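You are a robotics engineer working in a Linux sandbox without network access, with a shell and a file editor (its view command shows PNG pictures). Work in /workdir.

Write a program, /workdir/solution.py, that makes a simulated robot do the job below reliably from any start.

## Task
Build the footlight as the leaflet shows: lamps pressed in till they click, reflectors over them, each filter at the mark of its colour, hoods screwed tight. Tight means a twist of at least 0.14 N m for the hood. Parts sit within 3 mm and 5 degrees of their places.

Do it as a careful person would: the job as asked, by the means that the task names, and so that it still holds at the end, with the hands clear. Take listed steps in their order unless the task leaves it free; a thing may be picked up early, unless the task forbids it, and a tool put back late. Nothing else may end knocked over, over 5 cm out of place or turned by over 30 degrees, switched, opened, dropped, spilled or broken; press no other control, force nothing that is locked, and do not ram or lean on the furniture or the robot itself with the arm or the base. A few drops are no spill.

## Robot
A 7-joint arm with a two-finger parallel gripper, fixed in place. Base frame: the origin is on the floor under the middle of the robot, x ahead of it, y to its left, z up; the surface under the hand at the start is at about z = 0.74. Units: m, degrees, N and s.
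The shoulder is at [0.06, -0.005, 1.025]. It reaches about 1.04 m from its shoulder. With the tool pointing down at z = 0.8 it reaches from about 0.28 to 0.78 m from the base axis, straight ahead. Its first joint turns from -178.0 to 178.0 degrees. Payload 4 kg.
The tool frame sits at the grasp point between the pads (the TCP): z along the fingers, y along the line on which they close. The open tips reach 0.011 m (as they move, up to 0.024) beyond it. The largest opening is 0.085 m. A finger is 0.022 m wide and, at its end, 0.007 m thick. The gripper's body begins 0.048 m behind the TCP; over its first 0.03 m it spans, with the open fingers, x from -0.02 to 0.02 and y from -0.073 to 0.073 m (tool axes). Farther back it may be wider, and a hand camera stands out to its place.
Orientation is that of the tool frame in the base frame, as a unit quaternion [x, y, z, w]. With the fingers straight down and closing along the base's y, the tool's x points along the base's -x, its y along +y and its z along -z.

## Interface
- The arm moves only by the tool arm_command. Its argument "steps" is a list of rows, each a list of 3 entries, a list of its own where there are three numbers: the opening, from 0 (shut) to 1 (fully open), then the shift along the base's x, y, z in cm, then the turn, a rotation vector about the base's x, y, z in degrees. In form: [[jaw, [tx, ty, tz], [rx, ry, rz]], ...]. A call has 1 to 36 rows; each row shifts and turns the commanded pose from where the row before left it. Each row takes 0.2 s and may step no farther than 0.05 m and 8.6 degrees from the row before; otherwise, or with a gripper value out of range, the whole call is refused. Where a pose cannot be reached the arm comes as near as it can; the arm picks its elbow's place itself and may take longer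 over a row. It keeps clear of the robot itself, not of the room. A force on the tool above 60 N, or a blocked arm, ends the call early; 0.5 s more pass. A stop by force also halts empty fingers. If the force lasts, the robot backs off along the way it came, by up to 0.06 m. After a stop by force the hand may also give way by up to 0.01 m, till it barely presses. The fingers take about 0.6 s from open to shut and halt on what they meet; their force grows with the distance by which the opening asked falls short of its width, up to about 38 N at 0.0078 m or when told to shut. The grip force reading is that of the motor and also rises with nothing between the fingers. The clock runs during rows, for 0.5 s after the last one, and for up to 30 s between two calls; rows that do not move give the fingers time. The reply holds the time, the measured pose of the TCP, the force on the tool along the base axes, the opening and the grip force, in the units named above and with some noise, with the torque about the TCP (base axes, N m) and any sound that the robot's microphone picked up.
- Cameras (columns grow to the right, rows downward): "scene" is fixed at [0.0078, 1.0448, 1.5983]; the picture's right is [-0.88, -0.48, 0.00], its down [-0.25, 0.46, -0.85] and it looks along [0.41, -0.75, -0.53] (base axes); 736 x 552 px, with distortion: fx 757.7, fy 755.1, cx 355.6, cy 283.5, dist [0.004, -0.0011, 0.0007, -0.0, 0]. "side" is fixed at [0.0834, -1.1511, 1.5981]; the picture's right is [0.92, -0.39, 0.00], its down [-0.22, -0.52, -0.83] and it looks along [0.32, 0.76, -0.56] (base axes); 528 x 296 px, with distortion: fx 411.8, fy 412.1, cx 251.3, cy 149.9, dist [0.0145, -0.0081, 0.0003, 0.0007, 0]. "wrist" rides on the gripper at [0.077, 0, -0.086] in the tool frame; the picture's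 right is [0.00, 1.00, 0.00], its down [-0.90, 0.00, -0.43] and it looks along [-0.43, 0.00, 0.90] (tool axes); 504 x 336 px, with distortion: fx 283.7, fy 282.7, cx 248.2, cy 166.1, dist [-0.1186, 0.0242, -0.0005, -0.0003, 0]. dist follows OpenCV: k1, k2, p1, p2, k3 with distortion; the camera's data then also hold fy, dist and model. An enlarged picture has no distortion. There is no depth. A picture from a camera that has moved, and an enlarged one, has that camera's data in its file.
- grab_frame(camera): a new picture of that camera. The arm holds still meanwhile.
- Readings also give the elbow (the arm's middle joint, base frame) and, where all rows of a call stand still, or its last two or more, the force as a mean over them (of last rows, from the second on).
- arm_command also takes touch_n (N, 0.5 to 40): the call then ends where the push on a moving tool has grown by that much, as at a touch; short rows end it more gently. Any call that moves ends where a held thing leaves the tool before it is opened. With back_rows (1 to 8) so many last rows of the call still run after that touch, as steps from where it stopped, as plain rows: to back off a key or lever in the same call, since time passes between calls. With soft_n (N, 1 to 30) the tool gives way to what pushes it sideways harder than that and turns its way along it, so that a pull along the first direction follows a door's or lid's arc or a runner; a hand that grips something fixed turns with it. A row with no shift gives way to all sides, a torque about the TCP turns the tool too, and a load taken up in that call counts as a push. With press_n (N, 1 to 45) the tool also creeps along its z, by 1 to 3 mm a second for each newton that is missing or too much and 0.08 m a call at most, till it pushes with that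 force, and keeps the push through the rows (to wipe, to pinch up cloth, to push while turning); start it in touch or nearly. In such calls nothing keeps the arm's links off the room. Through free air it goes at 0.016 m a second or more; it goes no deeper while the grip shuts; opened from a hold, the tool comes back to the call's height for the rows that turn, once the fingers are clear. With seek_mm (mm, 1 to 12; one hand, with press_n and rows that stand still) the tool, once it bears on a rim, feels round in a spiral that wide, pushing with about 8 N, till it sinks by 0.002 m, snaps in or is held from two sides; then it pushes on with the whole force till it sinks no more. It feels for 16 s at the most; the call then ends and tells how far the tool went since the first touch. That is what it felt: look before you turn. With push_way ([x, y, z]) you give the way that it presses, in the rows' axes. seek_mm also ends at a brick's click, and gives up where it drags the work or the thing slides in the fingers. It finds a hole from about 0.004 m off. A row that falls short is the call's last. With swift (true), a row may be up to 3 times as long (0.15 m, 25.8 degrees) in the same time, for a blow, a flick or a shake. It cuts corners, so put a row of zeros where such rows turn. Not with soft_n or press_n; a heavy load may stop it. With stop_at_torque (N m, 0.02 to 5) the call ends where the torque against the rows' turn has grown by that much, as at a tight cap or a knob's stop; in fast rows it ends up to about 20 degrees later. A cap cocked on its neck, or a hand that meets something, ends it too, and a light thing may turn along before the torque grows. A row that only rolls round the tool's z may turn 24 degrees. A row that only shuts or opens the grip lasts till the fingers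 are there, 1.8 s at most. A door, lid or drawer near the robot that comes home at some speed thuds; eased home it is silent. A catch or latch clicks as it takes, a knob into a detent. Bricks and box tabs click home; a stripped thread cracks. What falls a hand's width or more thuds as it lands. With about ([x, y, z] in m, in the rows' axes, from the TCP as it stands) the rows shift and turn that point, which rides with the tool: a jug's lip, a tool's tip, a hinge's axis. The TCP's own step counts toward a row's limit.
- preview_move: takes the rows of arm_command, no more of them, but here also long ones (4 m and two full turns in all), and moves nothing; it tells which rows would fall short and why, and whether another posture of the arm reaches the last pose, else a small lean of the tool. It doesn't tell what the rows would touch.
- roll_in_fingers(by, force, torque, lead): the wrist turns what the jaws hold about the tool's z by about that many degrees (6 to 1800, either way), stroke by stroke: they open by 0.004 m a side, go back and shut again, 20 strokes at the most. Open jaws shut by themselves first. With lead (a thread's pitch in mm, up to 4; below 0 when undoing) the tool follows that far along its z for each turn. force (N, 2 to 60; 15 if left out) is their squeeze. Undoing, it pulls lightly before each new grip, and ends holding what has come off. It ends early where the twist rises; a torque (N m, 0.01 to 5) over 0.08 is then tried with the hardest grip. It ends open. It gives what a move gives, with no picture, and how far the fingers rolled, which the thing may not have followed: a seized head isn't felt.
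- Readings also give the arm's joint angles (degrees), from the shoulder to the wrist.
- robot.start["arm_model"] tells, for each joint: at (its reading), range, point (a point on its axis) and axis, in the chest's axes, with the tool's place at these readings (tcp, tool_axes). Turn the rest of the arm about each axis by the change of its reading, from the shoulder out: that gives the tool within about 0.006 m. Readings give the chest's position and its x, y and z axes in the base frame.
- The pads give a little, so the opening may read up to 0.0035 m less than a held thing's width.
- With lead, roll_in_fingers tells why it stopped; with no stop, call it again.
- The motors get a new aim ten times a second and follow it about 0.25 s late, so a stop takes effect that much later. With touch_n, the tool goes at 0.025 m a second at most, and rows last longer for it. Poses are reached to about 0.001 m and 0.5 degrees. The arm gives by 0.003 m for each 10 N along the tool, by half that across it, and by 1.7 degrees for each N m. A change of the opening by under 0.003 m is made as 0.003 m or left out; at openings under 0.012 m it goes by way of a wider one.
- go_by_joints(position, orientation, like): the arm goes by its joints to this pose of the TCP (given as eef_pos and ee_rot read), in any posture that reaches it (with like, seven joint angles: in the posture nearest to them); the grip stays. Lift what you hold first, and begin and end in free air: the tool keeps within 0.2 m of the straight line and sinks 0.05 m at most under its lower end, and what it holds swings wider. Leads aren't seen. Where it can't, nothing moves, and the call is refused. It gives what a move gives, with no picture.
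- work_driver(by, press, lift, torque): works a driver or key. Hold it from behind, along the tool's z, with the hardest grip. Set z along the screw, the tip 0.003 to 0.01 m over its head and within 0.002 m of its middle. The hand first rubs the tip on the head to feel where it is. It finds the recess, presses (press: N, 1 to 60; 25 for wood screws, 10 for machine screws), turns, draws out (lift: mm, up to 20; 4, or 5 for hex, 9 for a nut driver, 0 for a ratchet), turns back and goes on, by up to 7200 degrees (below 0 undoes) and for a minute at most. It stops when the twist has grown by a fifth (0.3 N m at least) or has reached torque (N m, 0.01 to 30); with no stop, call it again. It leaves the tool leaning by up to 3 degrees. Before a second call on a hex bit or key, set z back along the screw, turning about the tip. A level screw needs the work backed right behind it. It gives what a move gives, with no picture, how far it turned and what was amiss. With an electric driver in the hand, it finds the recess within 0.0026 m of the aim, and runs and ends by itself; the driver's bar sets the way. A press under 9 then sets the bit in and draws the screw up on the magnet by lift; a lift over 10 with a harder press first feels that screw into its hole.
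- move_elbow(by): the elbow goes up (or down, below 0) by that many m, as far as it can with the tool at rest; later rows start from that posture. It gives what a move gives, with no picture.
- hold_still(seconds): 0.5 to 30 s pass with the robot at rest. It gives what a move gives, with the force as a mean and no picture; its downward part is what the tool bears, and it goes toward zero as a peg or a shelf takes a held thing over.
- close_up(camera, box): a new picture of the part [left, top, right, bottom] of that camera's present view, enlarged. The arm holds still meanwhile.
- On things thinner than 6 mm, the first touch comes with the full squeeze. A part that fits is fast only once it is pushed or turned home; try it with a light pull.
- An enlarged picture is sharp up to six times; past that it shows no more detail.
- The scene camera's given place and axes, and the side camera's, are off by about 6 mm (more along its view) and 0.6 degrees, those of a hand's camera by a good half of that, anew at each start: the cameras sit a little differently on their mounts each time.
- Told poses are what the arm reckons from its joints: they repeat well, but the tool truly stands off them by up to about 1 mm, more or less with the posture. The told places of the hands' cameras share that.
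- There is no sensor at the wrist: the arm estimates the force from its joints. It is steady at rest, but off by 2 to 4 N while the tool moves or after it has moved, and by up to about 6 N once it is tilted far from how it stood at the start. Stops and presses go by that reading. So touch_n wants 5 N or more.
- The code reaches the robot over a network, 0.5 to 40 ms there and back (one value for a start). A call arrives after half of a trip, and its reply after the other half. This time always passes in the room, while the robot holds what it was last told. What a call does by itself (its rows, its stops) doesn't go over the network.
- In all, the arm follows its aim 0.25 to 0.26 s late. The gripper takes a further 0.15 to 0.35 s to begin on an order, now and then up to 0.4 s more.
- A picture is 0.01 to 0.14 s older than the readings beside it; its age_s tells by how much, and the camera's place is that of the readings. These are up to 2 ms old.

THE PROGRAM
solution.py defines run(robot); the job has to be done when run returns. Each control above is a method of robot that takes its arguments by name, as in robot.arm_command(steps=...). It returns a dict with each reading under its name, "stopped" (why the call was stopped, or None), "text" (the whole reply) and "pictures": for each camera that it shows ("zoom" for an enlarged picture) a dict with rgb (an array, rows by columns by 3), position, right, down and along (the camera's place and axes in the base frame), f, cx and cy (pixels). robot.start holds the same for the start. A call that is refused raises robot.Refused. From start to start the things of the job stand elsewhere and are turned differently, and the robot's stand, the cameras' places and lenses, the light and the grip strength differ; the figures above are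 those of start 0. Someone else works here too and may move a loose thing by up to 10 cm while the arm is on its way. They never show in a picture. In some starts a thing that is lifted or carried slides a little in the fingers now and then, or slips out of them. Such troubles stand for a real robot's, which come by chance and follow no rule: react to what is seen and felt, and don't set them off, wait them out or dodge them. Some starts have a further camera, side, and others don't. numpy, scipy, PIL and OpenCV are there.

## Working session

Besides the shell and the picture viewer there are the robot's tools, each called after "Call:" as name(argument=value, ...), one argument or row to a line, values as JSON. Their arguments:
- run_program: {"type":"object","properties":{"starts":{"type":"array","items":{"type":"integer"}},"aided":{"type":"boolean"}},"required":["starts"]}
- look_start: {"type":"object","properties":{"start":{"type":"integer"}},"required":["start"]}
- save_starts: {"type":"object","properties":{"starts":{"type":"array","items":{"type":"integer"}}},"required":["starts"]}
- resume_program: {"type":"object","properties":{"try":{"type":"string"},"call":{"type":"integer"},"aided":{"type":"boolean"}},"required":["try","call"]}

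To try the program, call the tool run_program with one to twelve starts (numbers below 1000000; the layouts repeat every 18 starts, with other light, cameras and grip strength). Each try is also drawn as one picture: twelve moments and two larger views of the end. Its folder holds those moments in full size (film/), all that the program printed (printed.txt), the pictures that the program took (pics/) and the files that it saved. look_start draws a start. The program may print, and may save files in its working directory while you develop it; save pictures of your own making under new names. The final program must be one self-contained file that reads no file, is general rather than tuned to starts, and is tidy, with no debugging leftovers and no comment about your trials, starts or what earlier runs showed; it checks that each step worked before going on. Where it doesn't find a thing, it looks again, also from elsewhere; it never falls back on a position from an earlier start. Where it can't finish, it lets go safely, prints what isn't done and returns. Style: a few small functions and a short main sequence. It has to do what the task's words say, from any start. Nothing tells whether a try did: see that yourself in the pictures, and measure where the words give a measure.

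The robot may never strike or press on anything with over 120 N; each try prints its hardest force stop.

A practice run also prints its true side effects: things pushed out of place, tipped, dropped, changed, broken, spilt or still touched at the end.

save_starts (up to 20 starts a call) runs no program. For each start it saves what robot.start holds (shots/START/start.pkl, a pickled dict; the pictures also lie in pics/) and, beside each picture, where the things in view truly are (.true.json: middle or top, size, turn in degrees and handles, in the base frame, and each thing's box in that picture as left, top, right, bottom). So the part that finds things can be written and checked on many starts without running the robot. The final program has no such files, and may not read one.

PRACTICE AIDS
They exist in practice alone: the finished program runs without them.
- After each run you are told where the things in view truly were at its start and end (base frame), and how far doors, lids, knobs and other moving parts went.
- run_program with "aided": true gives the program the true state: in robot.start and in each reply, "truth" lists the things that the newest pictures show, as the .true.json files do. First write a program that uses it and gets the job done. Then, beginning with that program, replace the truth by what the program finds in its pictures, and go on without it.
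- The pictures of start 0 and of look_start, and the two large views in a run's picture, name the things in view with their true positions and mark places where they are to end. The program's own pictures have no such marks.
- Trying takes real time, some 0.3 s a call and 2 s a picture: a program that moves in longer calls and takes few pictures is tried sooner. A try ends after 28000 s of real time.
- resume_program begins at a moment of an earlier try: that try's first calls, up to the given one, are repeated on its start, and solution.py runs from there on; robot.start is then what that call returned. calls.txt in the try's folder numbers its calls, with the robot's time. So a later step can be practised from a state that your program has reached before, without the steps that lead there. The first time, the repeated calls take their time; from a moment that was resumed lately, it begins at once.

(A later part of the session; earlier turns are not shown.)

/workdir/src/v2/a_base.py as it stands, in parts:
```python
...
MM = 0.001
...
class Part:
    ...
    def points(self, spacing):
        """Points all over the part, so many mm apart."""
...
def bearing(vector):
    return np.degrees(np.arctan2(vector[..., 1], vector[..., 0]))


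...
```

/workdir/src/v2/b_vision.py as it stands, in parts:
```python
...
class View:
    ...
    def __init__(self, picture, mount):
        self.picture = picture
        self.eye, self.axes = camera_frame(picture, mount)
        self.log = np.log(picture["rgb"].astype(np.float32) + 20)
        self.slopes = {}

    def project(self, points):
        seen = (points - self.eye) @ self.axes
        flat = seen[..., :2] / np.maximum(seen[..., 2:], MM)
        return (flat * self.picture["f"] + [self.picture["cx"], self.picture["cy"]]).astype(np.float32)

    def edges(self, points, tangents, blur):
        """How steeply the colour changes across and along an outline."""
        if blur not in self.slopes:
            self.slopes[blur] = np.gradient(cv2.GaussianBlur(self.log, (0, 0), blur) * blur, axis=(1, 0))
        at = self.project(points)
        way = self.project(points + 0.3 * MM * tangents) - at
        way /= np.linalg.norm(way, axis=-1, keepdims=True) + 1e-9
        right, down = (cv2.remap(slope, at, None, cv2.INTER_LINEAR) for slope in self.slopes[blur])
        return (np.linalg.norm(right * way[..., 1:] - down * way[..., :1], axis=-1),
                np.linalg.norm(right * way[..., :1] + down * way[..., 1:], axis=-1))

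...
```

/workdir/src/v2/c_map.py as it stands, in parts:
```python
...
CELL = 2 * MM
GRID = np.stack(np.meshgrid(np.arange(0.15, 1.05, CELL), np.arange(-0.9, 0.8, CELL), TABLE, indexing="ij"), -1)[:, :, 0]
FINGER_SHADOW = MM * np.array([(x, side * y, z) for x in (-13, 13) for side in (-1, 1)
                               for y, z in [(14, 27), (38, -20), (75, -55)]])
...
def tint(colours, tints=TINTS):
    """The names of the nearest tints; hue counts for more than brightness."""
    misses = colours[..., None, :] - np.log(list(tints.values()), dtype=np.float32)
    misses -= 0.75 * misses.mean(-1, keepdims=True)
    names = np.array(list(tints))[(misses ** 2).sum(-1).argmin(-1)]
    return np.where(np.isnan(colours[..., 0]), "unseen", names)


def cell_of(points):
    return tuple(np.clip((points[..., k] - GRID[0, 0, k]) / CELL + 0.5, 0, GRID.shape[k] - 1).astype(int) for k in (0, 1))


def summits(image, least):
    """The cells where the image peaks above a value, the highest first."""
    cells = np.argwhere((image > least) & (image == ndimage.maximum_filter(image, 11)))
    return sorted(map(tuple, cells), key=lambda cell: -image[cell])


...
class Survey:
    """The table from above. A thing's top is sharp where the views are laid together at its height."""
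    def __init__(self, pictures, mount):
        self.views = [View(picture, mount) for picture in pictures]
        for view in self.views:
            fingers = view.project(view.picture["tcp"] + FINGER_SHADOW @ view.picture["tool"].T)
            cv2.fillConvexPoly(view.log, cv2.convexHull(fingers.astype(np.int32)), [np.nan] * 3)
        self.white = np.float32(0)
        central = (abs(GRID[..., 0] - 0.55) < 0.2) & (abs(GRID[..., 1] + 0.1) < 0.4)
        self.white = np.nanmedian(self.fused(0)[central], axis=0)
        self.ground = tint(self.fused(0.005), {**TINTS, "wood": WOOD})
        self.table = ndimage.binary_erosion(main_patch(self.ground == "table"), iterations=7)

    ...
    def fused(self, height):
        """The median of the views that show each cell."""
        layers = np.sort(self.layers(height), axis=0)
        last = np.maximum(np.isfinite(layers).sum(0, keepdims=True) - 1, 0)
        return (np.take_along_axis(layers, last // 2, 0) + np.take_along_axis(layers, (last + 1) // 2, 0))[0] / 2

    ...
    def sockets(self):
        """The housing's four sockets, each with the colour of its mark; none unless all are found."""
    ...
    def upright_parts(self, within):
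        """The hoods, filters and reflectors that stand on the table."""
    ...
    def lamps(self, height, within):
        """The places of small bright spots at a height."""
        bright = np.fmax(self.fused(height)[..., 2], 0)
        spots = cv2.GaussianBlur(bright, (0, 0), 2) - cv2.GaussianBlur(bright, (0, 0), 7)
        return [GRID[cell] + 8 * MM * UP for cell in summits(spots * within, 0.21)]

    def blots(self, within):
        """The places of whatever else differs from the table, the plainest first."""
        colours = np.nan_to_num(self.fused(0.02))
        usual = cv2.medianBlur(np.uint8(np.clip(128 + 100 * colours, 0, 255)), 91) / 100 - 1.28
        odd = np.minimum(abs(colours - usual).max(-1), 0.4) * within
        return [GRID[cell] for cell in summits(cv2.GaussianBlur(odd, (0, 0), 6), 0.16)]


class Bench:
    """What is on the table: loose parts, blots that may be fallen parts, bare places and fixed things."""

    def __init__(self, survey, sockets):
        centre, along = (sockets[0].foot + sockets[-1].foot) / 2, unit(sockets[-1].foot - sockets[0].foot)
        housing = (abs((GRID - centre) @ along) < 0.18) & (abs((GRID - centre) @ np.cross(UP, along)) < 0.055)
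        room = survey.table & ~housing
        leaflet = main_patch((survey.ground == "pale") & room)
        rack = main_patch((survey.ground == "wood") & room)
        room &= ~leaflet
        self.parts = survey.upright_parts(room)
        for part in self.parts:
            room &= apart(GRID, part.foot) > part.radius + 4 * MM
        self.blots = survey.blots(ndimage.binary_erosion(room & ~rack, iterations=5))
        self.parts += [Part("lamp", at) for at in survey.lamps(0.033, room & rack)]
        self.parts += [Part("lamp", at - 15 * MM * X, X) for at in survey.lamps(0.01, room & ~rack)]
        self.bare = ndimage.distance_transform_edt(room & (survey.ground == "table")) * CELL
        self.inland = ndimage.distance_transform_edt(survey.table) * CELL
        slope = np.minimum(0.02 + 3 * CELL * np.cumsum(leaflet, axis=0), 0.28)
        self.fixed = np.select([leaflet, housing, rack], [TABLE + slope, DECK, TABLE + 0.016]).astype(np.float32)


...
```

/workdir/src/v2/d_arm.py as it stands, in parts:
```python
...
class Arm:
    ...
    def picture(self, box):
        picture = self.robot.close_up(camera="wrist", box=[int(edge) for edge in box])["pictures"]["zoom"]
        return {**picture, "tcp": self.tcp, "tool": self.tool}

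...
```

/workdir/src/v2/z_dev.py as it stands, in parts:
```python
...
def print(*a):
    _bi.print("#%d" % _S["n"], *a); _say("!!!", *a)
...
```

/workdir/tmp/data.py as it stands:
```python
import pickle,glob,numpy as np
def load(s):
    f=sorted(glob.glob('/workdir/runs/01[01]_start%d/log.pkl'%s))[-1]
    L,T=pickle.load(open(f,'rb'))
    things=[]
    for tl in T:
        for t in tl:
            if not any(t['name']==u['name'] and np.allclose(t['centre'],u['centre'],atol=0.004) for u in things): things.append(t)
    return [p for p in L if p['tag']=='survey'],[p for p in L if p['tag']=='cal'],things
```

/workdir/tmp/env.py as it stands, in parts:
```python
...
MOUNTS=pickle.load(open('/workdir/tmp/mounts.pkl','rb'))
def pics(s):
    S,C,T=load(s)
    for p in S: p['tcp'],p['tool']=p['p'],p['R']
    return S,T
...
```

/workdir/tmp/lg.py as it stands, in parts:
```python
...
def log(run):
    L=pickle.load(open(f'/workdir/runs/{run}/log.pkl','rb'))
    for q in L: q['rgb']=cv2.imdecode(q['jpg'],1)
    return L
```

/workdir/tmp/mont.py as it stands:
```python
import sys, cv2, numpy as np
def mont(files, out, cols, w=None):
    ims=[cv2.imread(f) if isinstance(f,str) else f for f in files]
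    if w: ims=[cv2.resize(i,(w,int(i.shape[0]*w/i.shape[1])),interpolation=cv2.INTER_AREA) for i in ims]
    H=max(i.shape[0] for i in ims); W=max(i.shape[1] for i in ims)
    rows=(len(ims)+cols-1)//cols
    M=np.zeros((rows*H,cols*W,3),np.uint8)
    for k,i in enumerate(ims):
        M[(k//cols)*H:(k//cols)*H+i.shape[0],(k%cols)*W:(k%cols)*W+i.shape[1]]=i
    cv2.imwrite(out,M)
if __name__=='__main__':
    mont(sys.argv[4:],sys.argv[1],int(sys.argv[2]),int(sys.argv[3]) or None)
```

```bash
cd /workdir && cat -n src/v2/e_job.py | sed -n 260,480p; cat src/v2/z_dev.py; cat tmp/env.py tmp/lg.py tmp/tr.sh tmp/ov.py
```

```text
   260	            raise Mishap(f"the {part.kind} is not well in the fingers")
   261	
   262	    def carry(self, goal):
   263	        for way in self.ways(goal)[:20]:
   264	            if self.arm.can_follow(way):
   265	                return self.arm.move(*way)
   266	        self.arm.travel(raised(goal, max(0, CRUISE - goal[2])))
   267	
   268	    def let_go(self):
   269	        part = self.held.moved(self.arm.tcp, self.arm.tool)
   270	        self.arm.grip(max(width(self.held), self.arm.gap) + SLACK)
   271	        self.held = None
   272	        return replace(part, score=0.0)
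   273	
   274	    def put_aside(self):
   275	        """Put the held part on a bare place, so that it is well to be taken up again."""
   276	        relief, held = self.relief(), self.held
   277	
   278	        def effort(pose):
   279	            part = held.moved(pose[:3], attitude(*pose[3:]))
   280	            again = pose if part.standing else grasp(part, bearing(-part.axis), 45)
   281	            return sum(self.effort(at, 2 * part.radius + 0.04, relief) for at in (pose, again)) + 200 * apart(pose, self.arm.tcp)
   282	
   283	        spots = GRID[::10, ::10][(self.bench.bare[::10, ::10] > 0.05) & (self.bench.inland[::10, ::10] > 0.12)]
   284	        spots = sorted(spots[abs(np.hypot(*spots.T[:2]) - 0.55) < 0.1], key=lambda spot: apart(spot, self.arm.tcp))
   285	        pose = self.choose([laying(held, spot, bearing(spot) + yaw) for spot in spots[:120:4] for yaw in YAWS], effort)
   286	        self.carry(pose)
   287	        self.arm.lower(raised(pose, -0.5 * MM))
   288	        part = self.let_go()
   289	        self.bench.parts.append(part)
   290	        return part
   291	
   292	    def take(self, part):
   293	        """Take a part from the table; a neighbour that leaves no room for the hand is put aside first."""
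   294	        self.bench.parts.remove(part)
   295	        if not part.score:
   296	            part = self.inspect(part, 16 * MM)
   297	        if not part:
   298	            raise Mishap("a part is not where it was")
   299	        if min(map(self.grasp_effort(part, self.relief()), grasps(part))) == np.inf:
   300	            neighbours = [other for other in self.bench.parts if apart(other.middle, part.middle) < 0.1]
   301	            if neighbours:
   302	                neighbour = min(neighbours, key=lambda other: apart(other.middle, part.middle) - other.radius)
   303	                self.bench.parts.remove(neighbour)
   304	                self.bench.parts.append(part)
   305	                self.pick(neighbour if neighbour.score else self.inspect(neighbour, 16 * MM) or neighbour)
   306	                self.put_aside()
   307	                self.bench.parts.remove(part)
   308	        self.pick(part)
   309	
   310	    def fetch(self, wanted):
   311	        """Take up such a part, held so that it can be set upright."""
   312	        fitting = [part for part in self.bench.parts if (part.kind, part.colour) == (wanted.kind, wanted.colour)]
   313	        if not fitting:
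   314	            self.lost = self.lost or wanted
   315	            raise Mishap(f"no {wanted.kind} is to be seen")
   316	        self.take(min(fitting, key=lambda part: np.hypot(*part.foot[:2])))
   317	        for _ in range(4):
   318	            if not regrips(self.held):
   319	                return
   320	            self.take(self.put_aside())
   321	        raise Mishap(f"the {wanted.kind} can't be turned upright")
   322	
   323	    def put_on(self, part, socket):
   324	        """Lower the held part to its place on the socket and let go."""
   325	        arm, relief = self.arm, self.relief(but=socket)
   326	        poses = [setting(self.held, part.foot, bearing(part.foot) + yaw) for yaw in YAWS]
   327	        pose = self.choose(poses, lambda pose: self.effort(pose, width(self.held) + SLACK, relief))
   328	        entry = self.relief().under(part.foot) - part.foot[2] + 5 * MM
   329	        self.carry(pose)
   330	        for _ in range(2):
   331	            self.check_held()
   332	            pose = setting(self.held, part.foot, pose[3])
   333	            arm.move(raised(pose, entry + 0.01), raised(pose, entry))
   334	            arm.sounds = ""
   335	            arm.lower(raised(pose, -3 * MM))
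   336	            left = arm.tcp[2] - pose[2]
   337	            if left > 2.5 * MM and part.kind != "filter" and arm.gap > 8 * MM:
   338	                arm.press(9, np.zeros((6, 3)), seek_mm=5)
   339	                left = arm.tcp[2] - pose[2]
   340	            if -2.4 * MM < left < (7 if part.kind == "filter" else 2.5) * MM or arm.gap < 8 * MM:
   341	                self.let_go()
   342	                return arm.move(raised(arm.pose, 0.045))
   343	            arm.move(raised(arm.pose, entry + 0.015 - left))
   344	        raise Mishap(f"the {part.kind} does not go in")
   345	
   346	    def over(self, part, socket, opening, turns=(0,)):
   347	        """The yaw in which the hand can take the part from straight above, also when turned."""
   348	        relief = self.relief(but=socket)
   349	        poses = [grasp(part, bearing(part.foot) + yaw, 0) for yaw in YAWS]
   350	        return self.choose(poses, lambda pose: sum(self.effort(pose + [0, 0, 0, turn, 0], opening, relief)
   351	                                                   for turn in turns))[3]
   352	
   353	    def straighten(self, part, socket):
   354	        """Centre a part that sits askew by shutting the fingers on it from two sides."""
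   355	        arm, opening = self.arm, 2 * part.radius + SLACK
   356	        yaw = self.over(part, socket, opening, turns=(0, 90))
   357	        for turn in (0, 90):
   358	            pose = raised(grasp(part, yaw + turn, 0), -6 * MM * (part.kind == "filter"))
   359	            arm.grip(opening + 4 * MM)
   360	            arm.travel(raised(pose, 0.05))
   361	            arm.lower(pose)
   362	            arm.grip(2 * part.radius - 2 * MM)
   363	            arm.grip(opening)
   364	        arm.move(raised(pose, 0.05))
   365	
   366	    def check_seat(self, part, socket):
   367	        """See that the part in view sits in its place, setting it right if need be."""
   368	        misfit = self.misfit(part)
   369	        if 2.2 * MM < misfit < np.inf:
   370	            self.straighten(part, socket)
   371	            misfit = self.misfit(part)
   372	        if misfit > 3.5 * MM:
   373	            self.lost = part
   374	            raise Mishap(f"the {part.kind} is not in its place")
   375	
   376	    def add(self, socket, step):
   377	        part = on_socket(socket, step)
   378	        self.fetch(part)
   379	        self.put_on(part, socket)
   380	        self.check_seat(part, socket)
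   381	
   382	    def press_home(self, socket, step):
   383	        """Press the lamp with the shut fingers, harder and harder, till it clicks."""
   384	        arm, lamp = self.arm, on_socket(socket, step)
   385	        pose = np.array([*lamp.foot + (lamp.length + tip_reach(0)) * UP, self.over(lamp, socket, 0), 0])
   386	        arm.grip(0)
   387	        arm.travel(raised(pose, 0.012))
   388	        if "snap" not in arm.sounds and arm.lower(raised(pose, -4 * MM)) < 1 * MM:
   389	            self.done[socket].pop()
   390	            self.lost = lamp
   391	            raise Mishap("the lamp is not in its socket")
   392	        circle = np.diff([0 * UP, *map(heading, range(0, 360, 60)), 0 * UP], axis=0)
   393	        for force, rocking in [(15, 0), (25, 0), (35, 0), (45, 0), (45, 1.5), (30, 2.5), (45, 2.5)]:
   394	            if "snap" not in arm.sounds:
   395	                drift = (arm.tcp - pose[:3] - 0.1 * MM * np.array(arm.reading["force"])) * (1 - UP)
   396	                arm.press(force, [-drift, *circle * rocking * MM])
   397	        arm.move(raised(pose, 0.03))
   398	        if "snap" not in arm.sounds:
   399	            raise Mishap("the lamp has not clicked")
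   400	
   401	    def screw(self, socket, step):
   402	        """Screw the hood down till it is tight."""
   403	        arm, hood = self.arm, on_socket(socket, "hood")
   404	        opening = 2 * hood.radius + SLACK
   405	        pose = raised(grasp(hood, self.over(hood, socket, opening), 0), 9 * MM)
   406	        arm.travel(raised(pose, 0.036))
   407	        if arm.lower(pose) > 2 * MM:
   408	            raise Mishap("the fingers met something beside the hood")
   409	        tight = any("torque" in (arm.roll(1200)["stopped"] or "") for _ in range(3))
   410	        arm.grip(opening)
   411	        arm.move(raised(arm.pose, 0.05))
   412	        if not tight or self.misfit(on_socket(socket, step)) > 2.5 * MM:
   413	            raise Mishap("the hood is not down and tight")
   414	
   415	    # Mishaps
   416	
   417	    def search(self):
   418	        """Look for the lost part: at the blots on the map, and where it was last."""
   419	        lost, blots = self.lost, self.bench.blots
   420	        if any((part.kind, part.colour) == (lost.kind, lost.colour) and part.standing and not part.score
   421	               for part in self.bench.parts):
   422	            return
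   423	        places = [(at, 16 * MM) for at in sorted(blots, key=lambda at: apart(at, lost.middle))[:3]]
   424	        for at, reach in [*places, (lost.middle, 45 * MM)]:
   425	            part = self.inspect(lost.resting(at, UP), reach)
   426	            if part:
   427	                self.bench.blots = [at for at in blots if apart(at, part.middle) > 0.045]
   428	                self.bench.parts = [other for other in self.bench.parts if apart(other.middle, part.middle) > 0.025]
   429	                self.bench.parts.append(part)
   430	                if part.bottom > DECK - 0.01:
   431	                    self.take(part)
   432	                    self.put_aside()
   433	                return
   434	
   435	    def recover(self):
   436	        """After a mishap: free the hand, map the table anew, and find what has fallen."""
   437	        arm = self.arm
   438	        if self.held:
   439	            arm.grip(0)
   440	            if arm.gap > 8 * MM:
   441	                self.put_aside()
   442	            else:
   443	                self.lost, self.held = self.held.moved(arm.tcp, arm.tool), None
   444	        if self.bench:
   445	            self.map_again()
   446	        if self.lost:
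   447	            self.search()
   448	            self.lost = None
   449	
   450	    def persist(self, action, *arguments, tries=6):
   451	        for attempt in range(tries):
   452	            try:
   453	                if attempt:
   454	                    self.recover()
   455	                return action(*arguments)
   456	            except (Mishap, self.arm.robot.Refused) as mishap:
   457	                print("Mishap:", mishap)
   458	        raise Mishap("too many mishaps")
   459	
   460	    def build(self, socket, last):
   461	        """Do the socket's steps up to the last one."""
   462	        while last not in self.done[socket]:
   463	            step = STEPS[len(self.done[socket])]
   464	            {"click": self.press_home, "twist": self.screw}.get(step, self.add)(socket, step)
   465	            self.done[socket].append(step)
   466	
   467	
   468	def run(robot):
   469	    warnings.simplefilter("ignore", RuntimeWarning)
   470	    job = Job(robot)
   471	    try:
   472	        job.persist(job.find_housing)
   473	        for last in ("click", "reflector", "filter", "twist"):
   474	            for socket in job.done:
   475	                job.persist(job.build, socket, last)
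   476	    except Mishap as mishap:
   477	        print("Not finished:", mishap)
   478	    job.arm.rise()


# ======== development logging only
import pickle as _pk, time as _tm, traceback as _tb, builtins as _bi
np.set_printoptions(precision=1, suppress=True, linewidth=200)
_T = open("trace.txt", "w"); _LOG = []; _S = {"n": 0, "depth": 0, "where": []}
def _say(*a): _bi.print(*a, file=_T, flush=True)
def print(*a):
    _bi.print("#%d" % _S["n"], *a); _say("!!!", *a)
_SKIP = ('t','eef_pos','ee_rot','force','moment','finger_gap','grasp_force','stopped','text','pictures','truth','joint angles','elbow','chest position','chest axes',"joints allow a turn about the tool's z of",'every row is in reach')
class _Robot:
    def __init__(s, r): s._r = r; s.start = r.start; s.Refused = r.Refused
    def __getattr__(s, name):
        def call(**k):
            _S["n"] += 1
            l = getattr(s._r, name)(**k)
            if name == "close_up": return l
            opt = {a: b for a, b in k.items() if a not in ("steps", "position", "orientation", "like", "push_way")}
            rest = {a: b for a, b in l.items() if a not in _SKIP}
            if name == "preview_move":
                if rest: _say("  #%d preview" % _S["n"], rest)
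            else:
                _say("  #%d" % _S["n"], name[:4], len(k.get("steps", [])), opt or "", "t%.0f" % l["t"], np.array(l["eef_pos"]) * 1000, "F", np.array(l.get("force", 0)), "gap %.1f" % (l["finger_gap"] * 1000), "q", [int(j) for j in l["joint angles"]], l["stopped"] or "", rest or "")
            return l
        return call
def _keep(pic):
    if "id" not in pic:
        pic["id"] = len(_LOG); q = dict(pic); q["jpg"] = cv2.imencode(".jpg", q.pop("rgb"), [1, 96, cv2.IMWRITE_JPEG_SAMPLING_FACTOR, cv2.IMWRITE_JPEG_SAMPLING_FACTOR_444])[1]
        q["fits"] = []; q["where"] = "/".join(_S["where"]); q["n"] = _S["n"]; _LOG.append(q)
    return _LOG[pic["id"]]
_fit = fit
def fit(views, guesses, *a, **k):
    t = _tm.process_time(); r = _fit(views, guesses, *a, **k); g = guesses[0] if len(guesses) > 20 else min(guesses, key=lambda g: abs(g.foot - _S.get("nominal", g).foot).sum())
    for view in views:
        q = _keep(view.picture); q["mount"] = _S["job"].arm.mount; q["fits"].append((r.kind, r.foot, r.axis, r.score)); q["guess"] = (g.kind, g.foot, g.axis); q["nviews"] = len(views); q["reach"] = a[2] if len(a) > 2 else k.get("reach")
    _say("    fit[%d]" % q["id"], q["where"].split("/")[-1], r.kind, "%.2f" % r.score, r.middle * 1000, "d", (r.middle - g.middle) * 1000, "ax", (r.axis * 100).astype(int), "%.0fs" % (_tm.process_time() - t))
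    return r
_fid = fit_in_depth
def fit_in_depth(view, part, *a, **k):
    _S["nominal"] = part; r = _fid(view, part, *a, **k); del _S["nominal"]; return r
def _wrap(cls, name):
    f = getattr(cls, name)
    def g(s, *a, **k):
        _S["where"].append(name); t = _tm.process_time()
        if name not in ("confirm", "check_held", "choose", "misfit", "ways"): _say("==", name, *[x if isinstance(x, str) else "%s %s %s" % (x.kind, x.colour, x.middle * 1000) for x in a if isinstance(x, (str, Part))])
        if name == "carry": _S["drop"] = _RNG.random() < INJECT
        try:
            r = f(s, *a, **k)
            if name == "look_round":
                for p in r: _keep(p)["mount"] = s.arm.mount
            if name == "choose": _say("    chose psi %.0f tilt %.0f stretch %.2f %.0fs" % (*polar(r)[3:], s.arm.stretch(r), _tm.process_time() - t))
            if name == "ways": _say("    ways", len(r), "%.0fs" % (_tm.process_time() - t), *([(placed(s.held.points(10), r[0])[..., 2].min(1) * 100 - 74).round().astype(int)] if r else []))
            if name in ("find_housing", "map_again") and s.bench:
                if name == "find_housing": _say("    mount", s.arm.mount * [1e3, 1e3, 1e3, 573, 573, 573], [(p.colour, p.foot * 1000) for p in s.done])
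                _say("    parts", *["%s%s%s%s" % (p.colour[:1], p.kind[0], "?" * int(not p.score), (p.middle * 1000).astype(int)[:2]) for p in s.bench.parts], "blots", *[(b * 1000).astype(int)[:2] for b in s.bench.blots])
            return r
        finally:
            _S["where"].pop()
            if name == "carry": _S["drop"] = False
    setattr(cls, name, g)
for _n in "look_round find_housing map_again confirm inspect check_held choose pick put_aside fetch put_on press_home screw recover misfit straighten carry ways search".split():
    if hasattr(Job, _n): _wrap(Job, _n)
INJECT = 0.0
_RNG = np.random.default_rng(_tm.time_ns() % 2 ** 32)
_cmd = Arm.command
def _command(s, rows, **k):
    if _S.get("drop") and len(rows) > 2:
        _S["drop"] = False; n = int(_RNG.integers(1, len(rows))); j = min((s.gap + 0.012) / 0.085, 1)
        s.note(s.robot.arm_command(steps=[[0, *r] for r in rows[:max(n - 2, 0)]] + [[j, *r] for r in rows[max(n - 2, 0):n + 1]]))
        s.aim, s.aim_turn = s.tcp, Rotation.from_matrix(s.tool)
        s.reading["stopped"] = "INJECTED drop of %s in row %d/%d at %s" % (_S["job"].held.kind, n, len(rows), (s.tcp * 1000).astype(int)); return s.reading
    return _cmd(s, rows, **k)
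Arm.command = _command
_init = Job.__init__
def _i(s, r): _init(s, r); _S["job"] = s
Job.__init__ = _i
_run = run
def run(robot):
    t = _tm.time()
    try: _run(_Robot(robot))
    except Exception:
        _say(_tb.format_exc()); _bi.print(_tb.format_exc()[-600:])
    _pk.dump(_LOG, open("log.pkl", "wb")); _bi.print("real %.0f s, cpu %.0f s" % (_tm.time() - t, _tm.process_time()))
import sys,glob,time; sys.path[:0]=['/workdir/tmp']
from data import *
from mont import mont
exec(''.join(open(f).read() for f in sorted(glob.glob('/workdir/src/v2/[a-y]_*.py'))))
warnings.simplefilter('ignore')
np.set_printoptions(precision=3,suppress=True,linewidth=170)
MOUNTS=pickle.load(open('/workdir/tmp/mounts.pkl','rb'))
def pics(s):
    S,C,T=load(s)
    for p in S: p['tcp'],p['tool']=p['p'],p['R']
    return S,T
PAL=dict(red=(0,0,255),green=(0,200,0),blue=(255,0,0),yellow=(0,255,255),table=(120,160,185),wood=(0,110,230),pale=(255,255,255),grey=(110,110,110),black=(20,20,20),unseen=(90,0,90))
def paint(names):
    im=np.zeros(names.shape+(3,),np.uint8)
    for k,c in PAL.items(): im[names==k]=c
    return im
import pickle, cv2, numpy as np
def log(run):
    L=pickle.load(open(f'/workdir/runs/{run}/log.pkl','rb'))
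    for q in L: q['rgb']=cv2.imdecode(q['jpg'],1)
    return L
#!/bin/sh
# tr.sh RUN [from-pattern] : compact trace
sed -e 's/ q \[[^]]*\]//' -e "s/{'mean force': [^]]*\],* *//" -e 's/ dtool \[[^]]*\]//' -e 's/stopped in row.*as was asked.*/TOUCH/' -e 's/  */ /g' runs/$1/trace.txt | grep -v "^ #[0-9]* arm_ [0-9]* t[^}a-z]*gap [0-9.]* *}* *$" | cut -c1-${2:-170}
from env import *
from lg import log
def draw(q,parts=None,dots=True):
    v=View(q,q.get('mount',np.zeros(6))); im=np.ascontiguousarray(q['rgb'][...,::-1]).copy()
    if parts is None: parts=[Part(*q['guess'])]+[Part(*f[:3]) for f in q['fits'][-1:]] if 'guess' in q else []
    for p,c in zip(parts,[(255,0,255),(0,255,0),(0,0,255)]):
        for x,y in v.project(outline(p,v.eye,1.5)[0]): cv2.circle(im,(int(x),int(y)),1,c,-1)
    return im
if __name__=='__main__':
    ims=[]
    for a in sys.argv[3:]:
        r,ids=a.split(':'); L=log(r if '_' in r else glob.glob(f'/workdir/runs/*_start{r}')[0].split('/')[-1])
        for i in ids.split(','):
            if i[0].isdigit(): ims.append(draw(L[int(i)]))
            else: ims+=[draw(q) for q in L if q['where'].endswith(i.split('=')[0]) and q['fits'] and q['fits'][0][0]==i.split('=')[1]]
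    mont(ims,'/workdir/tmp/o.png',int(sys.argv[1]),int(sys.argv[2]))
```

```bash
cd /workdir/tmp && ls ../runs | tail -20; cat > s4.py <<'EOF'
from env import *
from lg import log
ims=[]
for run,sel in [('018_start46',-1),('018_start47',-1),('018_start48',-1),('018_start49',-1),('017_start38',-1),('017_start44',-1),('017_start45',-1),('017_start39',0),('017_start40',0)]:
    L=log(run); P=[q for q in L if q['where'].endswith('look_round')]
    mount=[q['mount'] for q in L if 'mount' in q][-1]
    first=P[:12]; P=P[-12:] if sel else first
    t=time.time()
    socks=Survey(first,mount).sockets()
    S=Survey(P,mount); B=Bench(S,socks); t=time.time()-t
    im=np.clip(np.exp(np.nan_to_num(S.fused(0.02)))*150,0,255).astype(np.uint8)[...,::-1].copy()
    for p in B.parts:
        c=cell_of(p.middle); cv2.circle(im,(int(c[1]),int(c[0])),int(p.radius/CELL)+2,dict(lamp=(255,0,255),hood=(0,255,0),reflector=(255,255,0),filter=(0,128,255))[p.kind],1)
    for b in B.blots:
        c=cell_of(b); cv2.drawMarker(im,(int(c[1]),int(c[0])),(0,0,255),cv2.MARKER_CROSS,9,1)
    print(run,len(socks),''.join(p.kind[0] for p in B.parts),len(B.blots),'%.1fs'%t)
    ims.append(im[::-1,::-1][60:,100:780])
mont(ims,'/workdir/tmp/o.png',3,640)
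EOF
python3 s4.py
```

```text
011_start34
011_start35
012_start0
013_start36
014_start36
015_start36
016_start36
016_start37
017_start38
017_start39
017_start40
017_start41
017_start42
017_start43
017_start44
017_start45
018_start46
018_start47
018_start48
018_start49
018_start46 4 hhhhffffrrllll 7 10.6s
018_start47 4 hffrrllll 8 10.6s
018_start48 4 hhhffffrrrllll 5 10.6s
018_start49 4 hffffrlllllll 12 9.8s
017_start38 4 hhhhffffll 7 10.6s
017_start44 4  7 10.3s
017_start45 4  9 9.8s
017_start39 4 hhhhffffrrrrllll 5 10.2s
017_start40 4 hhhffffrrrrllll 9 10.9s
```

View /workdir/tmp/o.png

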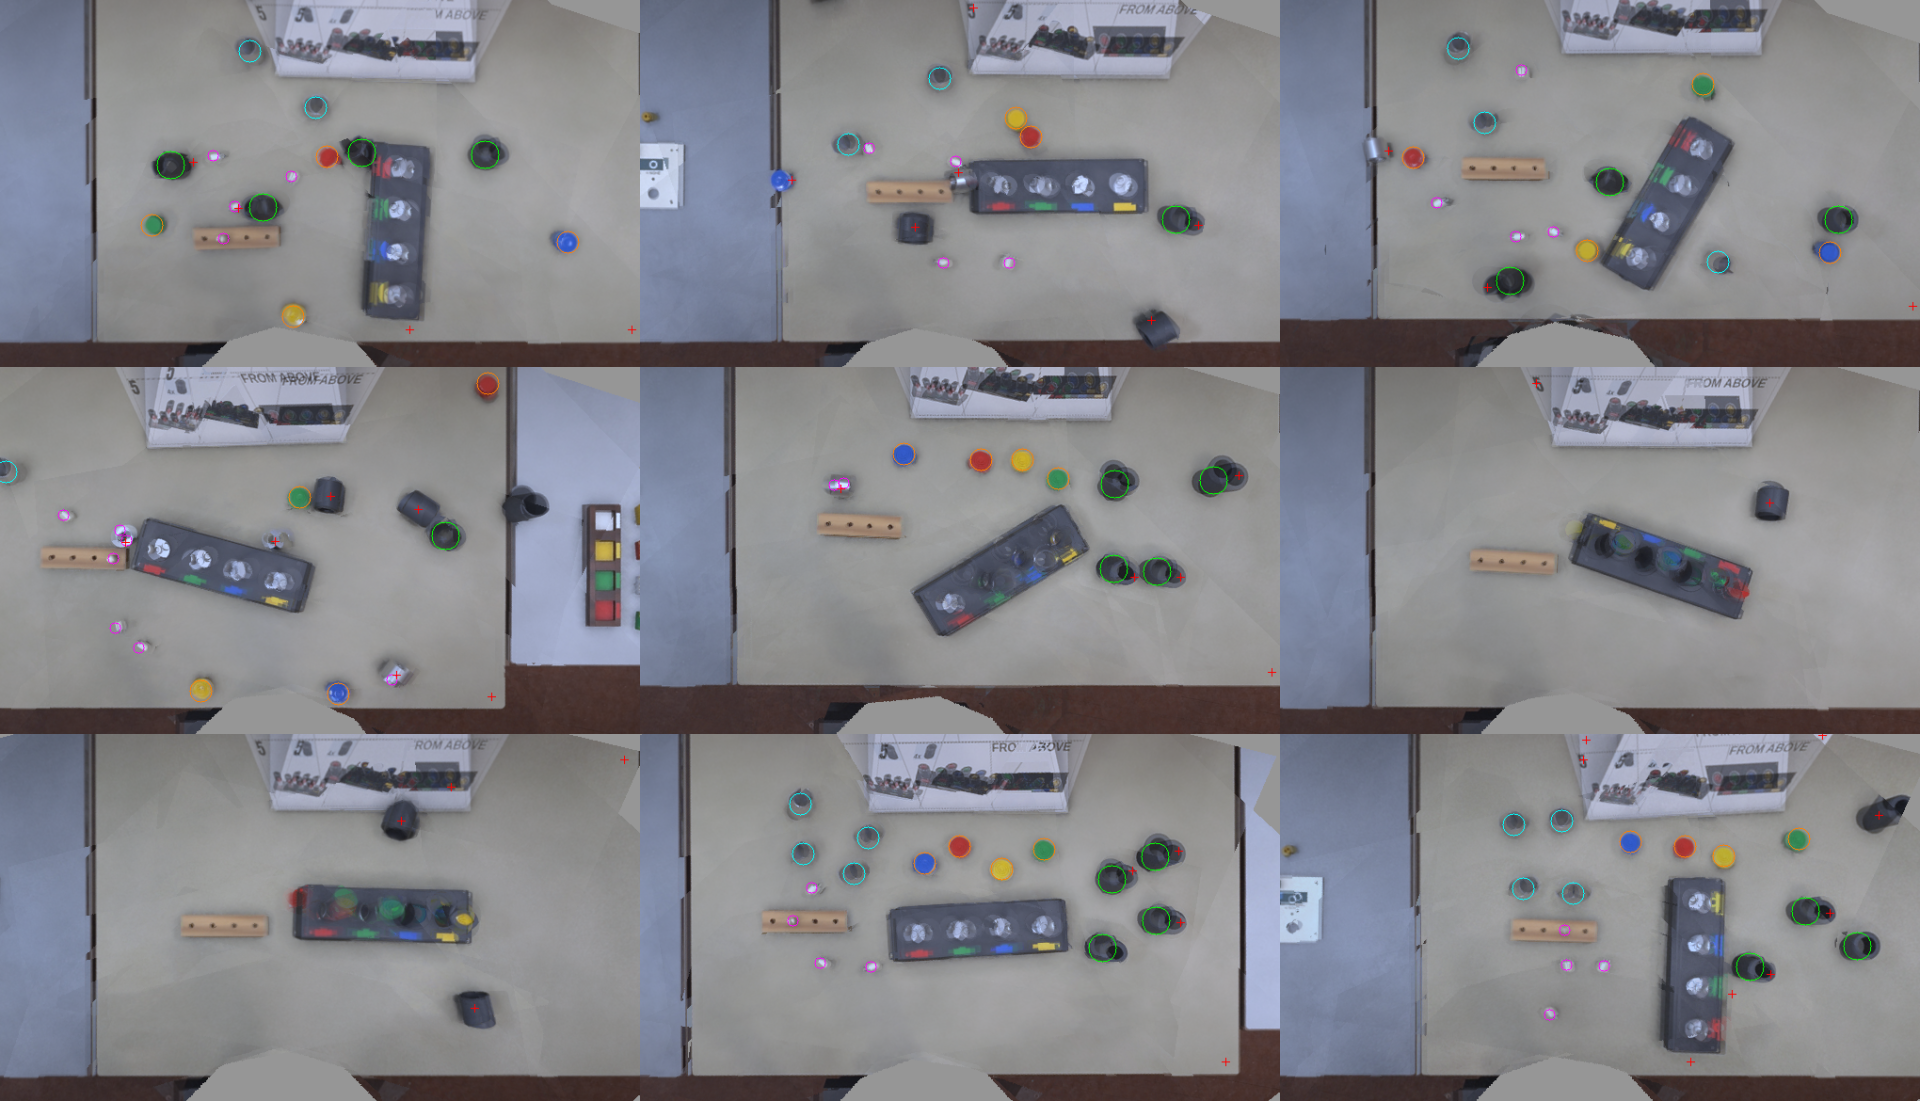

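```bash
cd /workdir && python3 - <<'EOF'
import re
p='src/v2/c_map.py'; s=open(p).read()
s=s.replace('''            fingers = view.project(view.picture["tcp"] + FINGER_SHADOW @ view.picture["tool"].T)
            cv2.fillConvexPoly(view.log, cv2.convexHull(fingers.astype(np.int32)), [np.nan] * 3)
''','''            view.hide(view.picture["tcp"] + FINGER_SHADOW @ view.picture["tool"].T)
''')
s=s.replace('''    def blots(self, within):
        """The places of whatever else differs from the table, the plainest first."""
        colours = np.nan_to_num(self.fused(0.02))
        usual = cv2.medianBlur(np.uint8(np.clip(128 + 100 * colours, 0, 255)), 91) / 100 - 1.28
        odd = np.minimum(abs(colours - usual).max(-1), 0.4) * within
        return [GRID[cell] for cell in summits(cv2.GaussianBlur(odd, (0, 0), 6), 0.16)]
''','''    def blots(self, known, within):
        """The places where something other than the known parts hides the table, the plainest first."""
        for view, part in itertools.product(self.views, known):
            view.hide(part.middle + 1.15 * (part.points(10) - part.middle))
        colours = self.fused(0.02)
        bare = np.float32(within & (tint(colours) == "table"))[..., None]
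        usual = cv2.blur(np.nan_to_num(colours) * bare, (91, 91)) / cv2.blur(bare, (91, 91))[..., None]
        odd = np.minimum(np.nan_to_num(abs(colours - usual).max(-1)), 0.4) * within
        return [GRID[cell] for cell in summits(cv2.GaussianBlur(odd, (0, 0), 6), 0.16)]
''')
s=s.replace("def __init__(self, survey, sockets):","def __init__(self, survey, sockets, stacks):")
s=s.replace('''        self.blots = survey.blots(ndimage.binary_erosion(room & ~rack, iterations=5))
        self.parts += [Part("lamp", at) for at in survey.lamps(0.033, room & rack)]
        self.parts += [Part("lamp", at - 15 * MM * X, X) for at in survey.lamps(0.01, room & ~rack)]
''','''        self.parts += [Part("lamp", at) for at in survey.lamps(0.033, room & rack)]
        self.parts += [Part("lamp", at - 15 * MM * X, X) for at in survey.lamps(0.01, room & ~rack)]
        self.blots = survey.blots(self.parts + stacks, ndimage.binary_erosion(room & ~rack, iterations=5))
''')
open(p,'w').write(s)
p='src/v2/b_vision.py'; s=open(p).read()
s=s.replace('''    def edges(self, points, tangents, blur):''','''    def hide(self, points):
        """Blank out what the points span."""
        cv2.fillConvexPoly(self.log, cv2.convexHull(self.project(points).astype(np.int32)), [np.nan] * 3)

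    def edges(self, points, tangents, blur):''')
open(p,'w').write(s)
EOF
cd tmp; sed -i 's/B=Bench(S,socks)/im0=S.fused(0.02); B=Bench(S,socks,[Part("hood",s.foot) for s in socks] if run in ("017_start44","017_start45") else [])/; s/np.nan_to_num(S.fused(0.02))/np.nan_to_num(im0)/' s4.py; python3 s4.py
```

```text
018_start46 4 hhhhffffrrllll 4 12.1s
018_start47 4 hffrrllll 7 11.0s
018_start48 4 hhhffffrrrllll 3 11.0s
018_start49 4 hffffrlllllll 13 10.9s
017_start38 4 hhhhffffll 3 10.8s
017_start44 4  6 10.4s
017_start45 4  8 10.5s
017_start39 4 hhhhffffrrrrllll 0 10.3s
017_start40 4 hhhffffrrrrllll 4 10.7s
```

View /workdir/tmp/o.png

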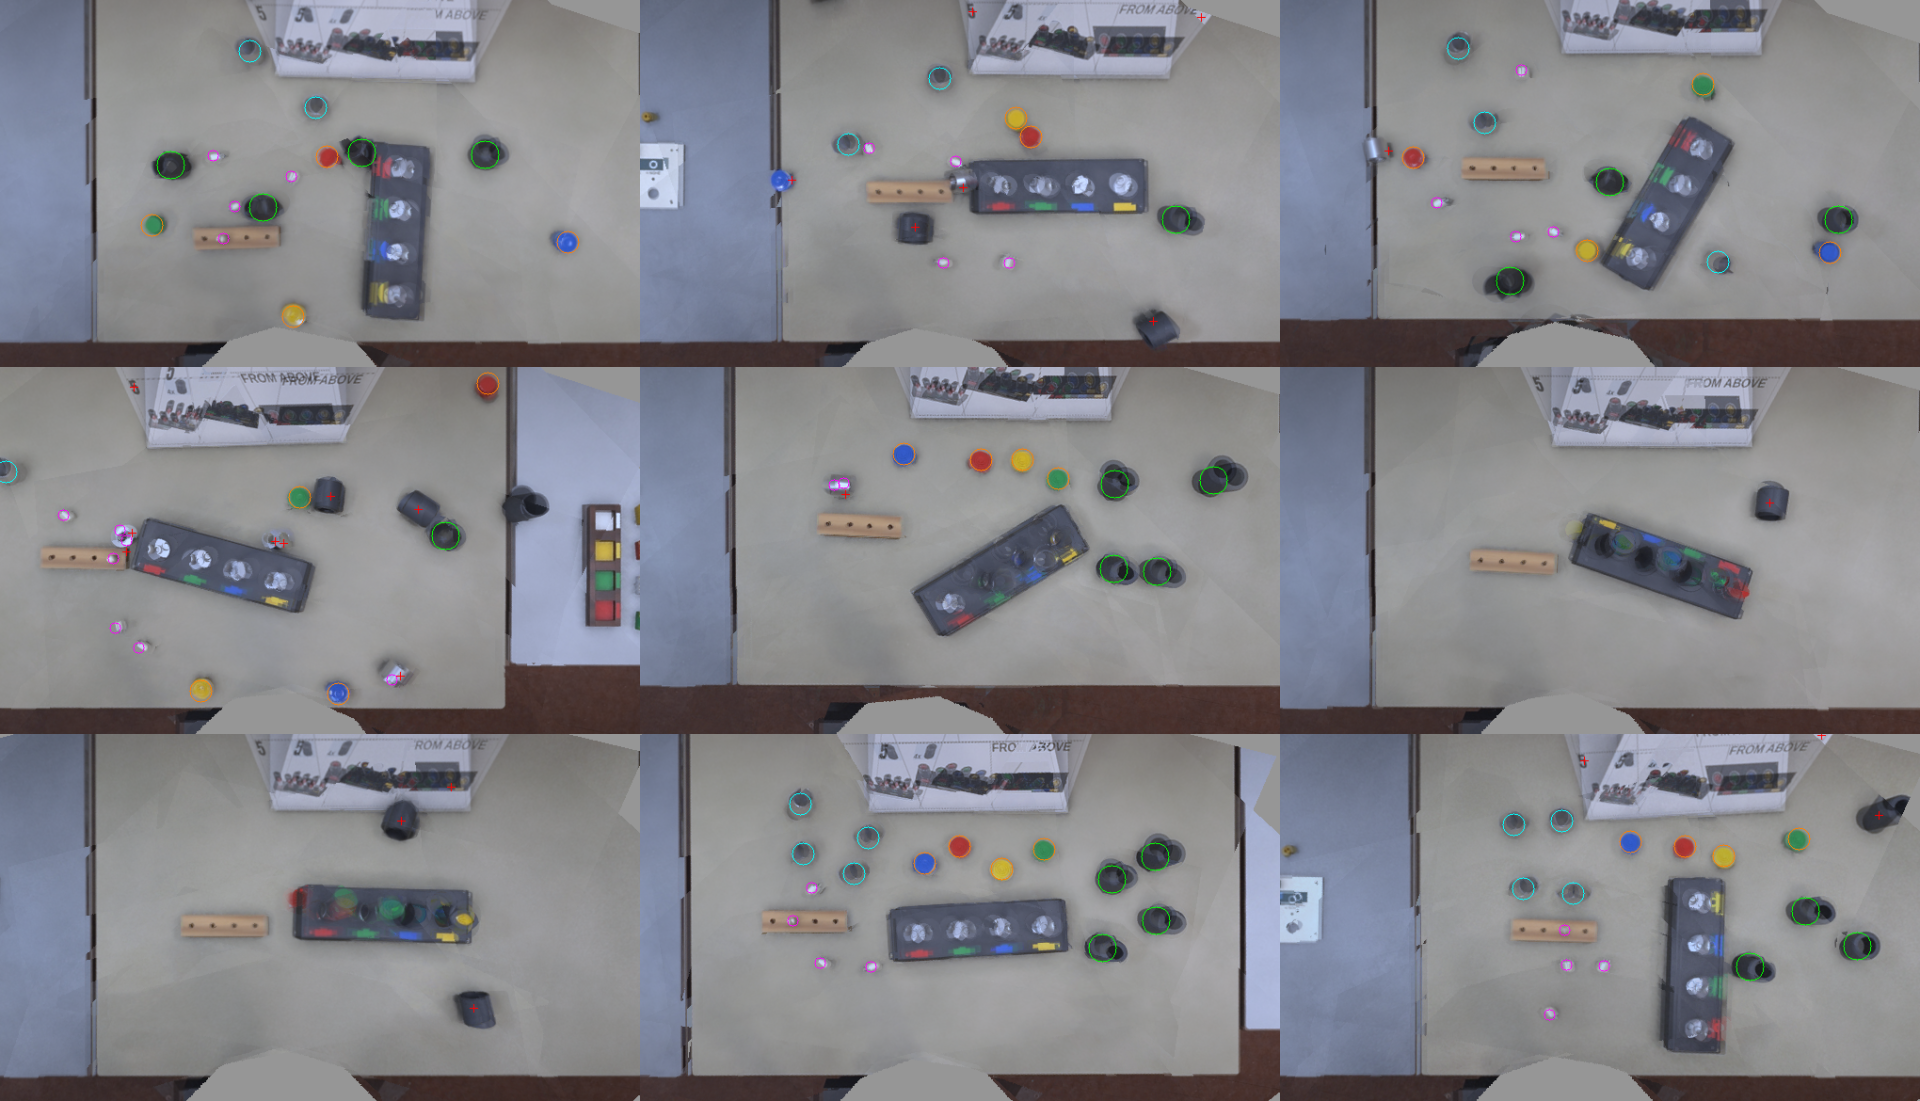

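```bash
cd /workdir; grep -h "parts" runs/017_start40/trace.txt | head -2 | cut -c1-400; cd tmp; cat > s5.py <<'EOF'
from env import *
for s in range(18,36):
    S,T=pics(s)
    sv=Survey(S,MOUNTS[s] if s in MOUNTS else np.zeros(6))
    P=sv.upright_parts(sv.table)
    print(s,[("%.2f@%d"%(np.hypot(*p.foot[:2]),bearing(p.foot))) for p in P if p.kind=='hood'], 'refl max %.2f az %d'%(max(np.hypot(*p.foot[:2]) for p in P if p.kind=='reflector'),max(bearing(p.foot) for p in P)))
EOF
python3 s5.py
```

```text
    parts hood[ 434 -397] hood[ 478 -625] hood[ 552 -515] bfilter[ 700 -143] yfilter[ 670 -341] gfilter[ 706 -501] rfilter[ 690 -259] reflector[600  84] reflector[736 104] reflector[590 -21] reflector[744   2] lamp[512  -3] lamp_[436 -87] lamp_[438  -7] lamp_[332  28]
    parts hood[ 552 -515] hood[ 754 -671] hood[ 478 -623] hood[ 434 -397] bfilter[ 698 -143] yfilter[ 670 -343] rfilter[ 690 -259] gfilter[ 706 -499] reflector[600  84] reflector[588 -21] reflector[744   2] reflector[736 102] lamp[512  -3] lamp_[438  -7] lamp_[436 -87] lamp_[334  30]
18 ['0.68@-42', '0.52@-35', '0.73@-19', '0.86@-23'] refl max 0.87 az 27
19 ['0.83@-33', '0.90@-45', '0.57@-43', '0.67@-52'] refl max 0.83 az 9
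20 ['0.92@-42', '0.70@-45', '0.64@-39', '0.79@-31'] refl max 0.89 az 26
21 ['0.83@-36', '0.73@-43', '0.74@-33', '0.61@-38'] refl max 0.82 az 20
22 ['0.76@-43', '1.01@-41', '0.59@-42', '0.79@-52'] refl max 0.75 az 7
23 ['0.91@-45', '0.70@-44', '0.66@-34', '0.73@-54'] refl max 0.79 az 16
24 ['0.84@-34', '0.74@-39', '0.57@-42', '0.90@-46'] refl max 0.80 az 17
25 ['0.84@-34', '0.50@-45', '0.75@-25', '0.61@-34'] refl max 0.79 az 25
26 ['0.90@-40', '0.77@-37', '0.69@-45', '0.61@-53'] refl max 0.73 az 17
27 ['0.83@-33', '0.79@-44', '0.64@-50', '0.55@-44'] refl max 0.80 az 23
28 ['0.83@-47', '0.74@-35', '0.79@-41', '0.61@-44'] refl max 0.82 az 19
29 ['0.76@-58', '0.81@-44', '0.95@-43', '0.71@-49'] refl max 0.76 az 15
30 ['0.89@-35', '0.76@-39', '0.86@-28', '0.73@-52'] refl max 0.86 az 15
31 ['0.71@-13', '0.64@-30', '0.47@-20', '0.55@-13'] refl max 0.92 az 39
32 ['0.57@-49', '0.90@-48', '0.74@-57', '0.76@-30'] refl max 0.87 az 16
33 ['0.87@-36', '0.62@-50', '0.77@-33', '0.71@-38'] refl max 0.77 az 17
34 ['0.86@-37', '0.79@-28', '0.77@-46', '0.59@-47'] refl max 0.77 az 20
35 ['0.79@-40', '0.96@-38', '0.64@-45', '0.80@-50'] refl max 0.76 az 11
```

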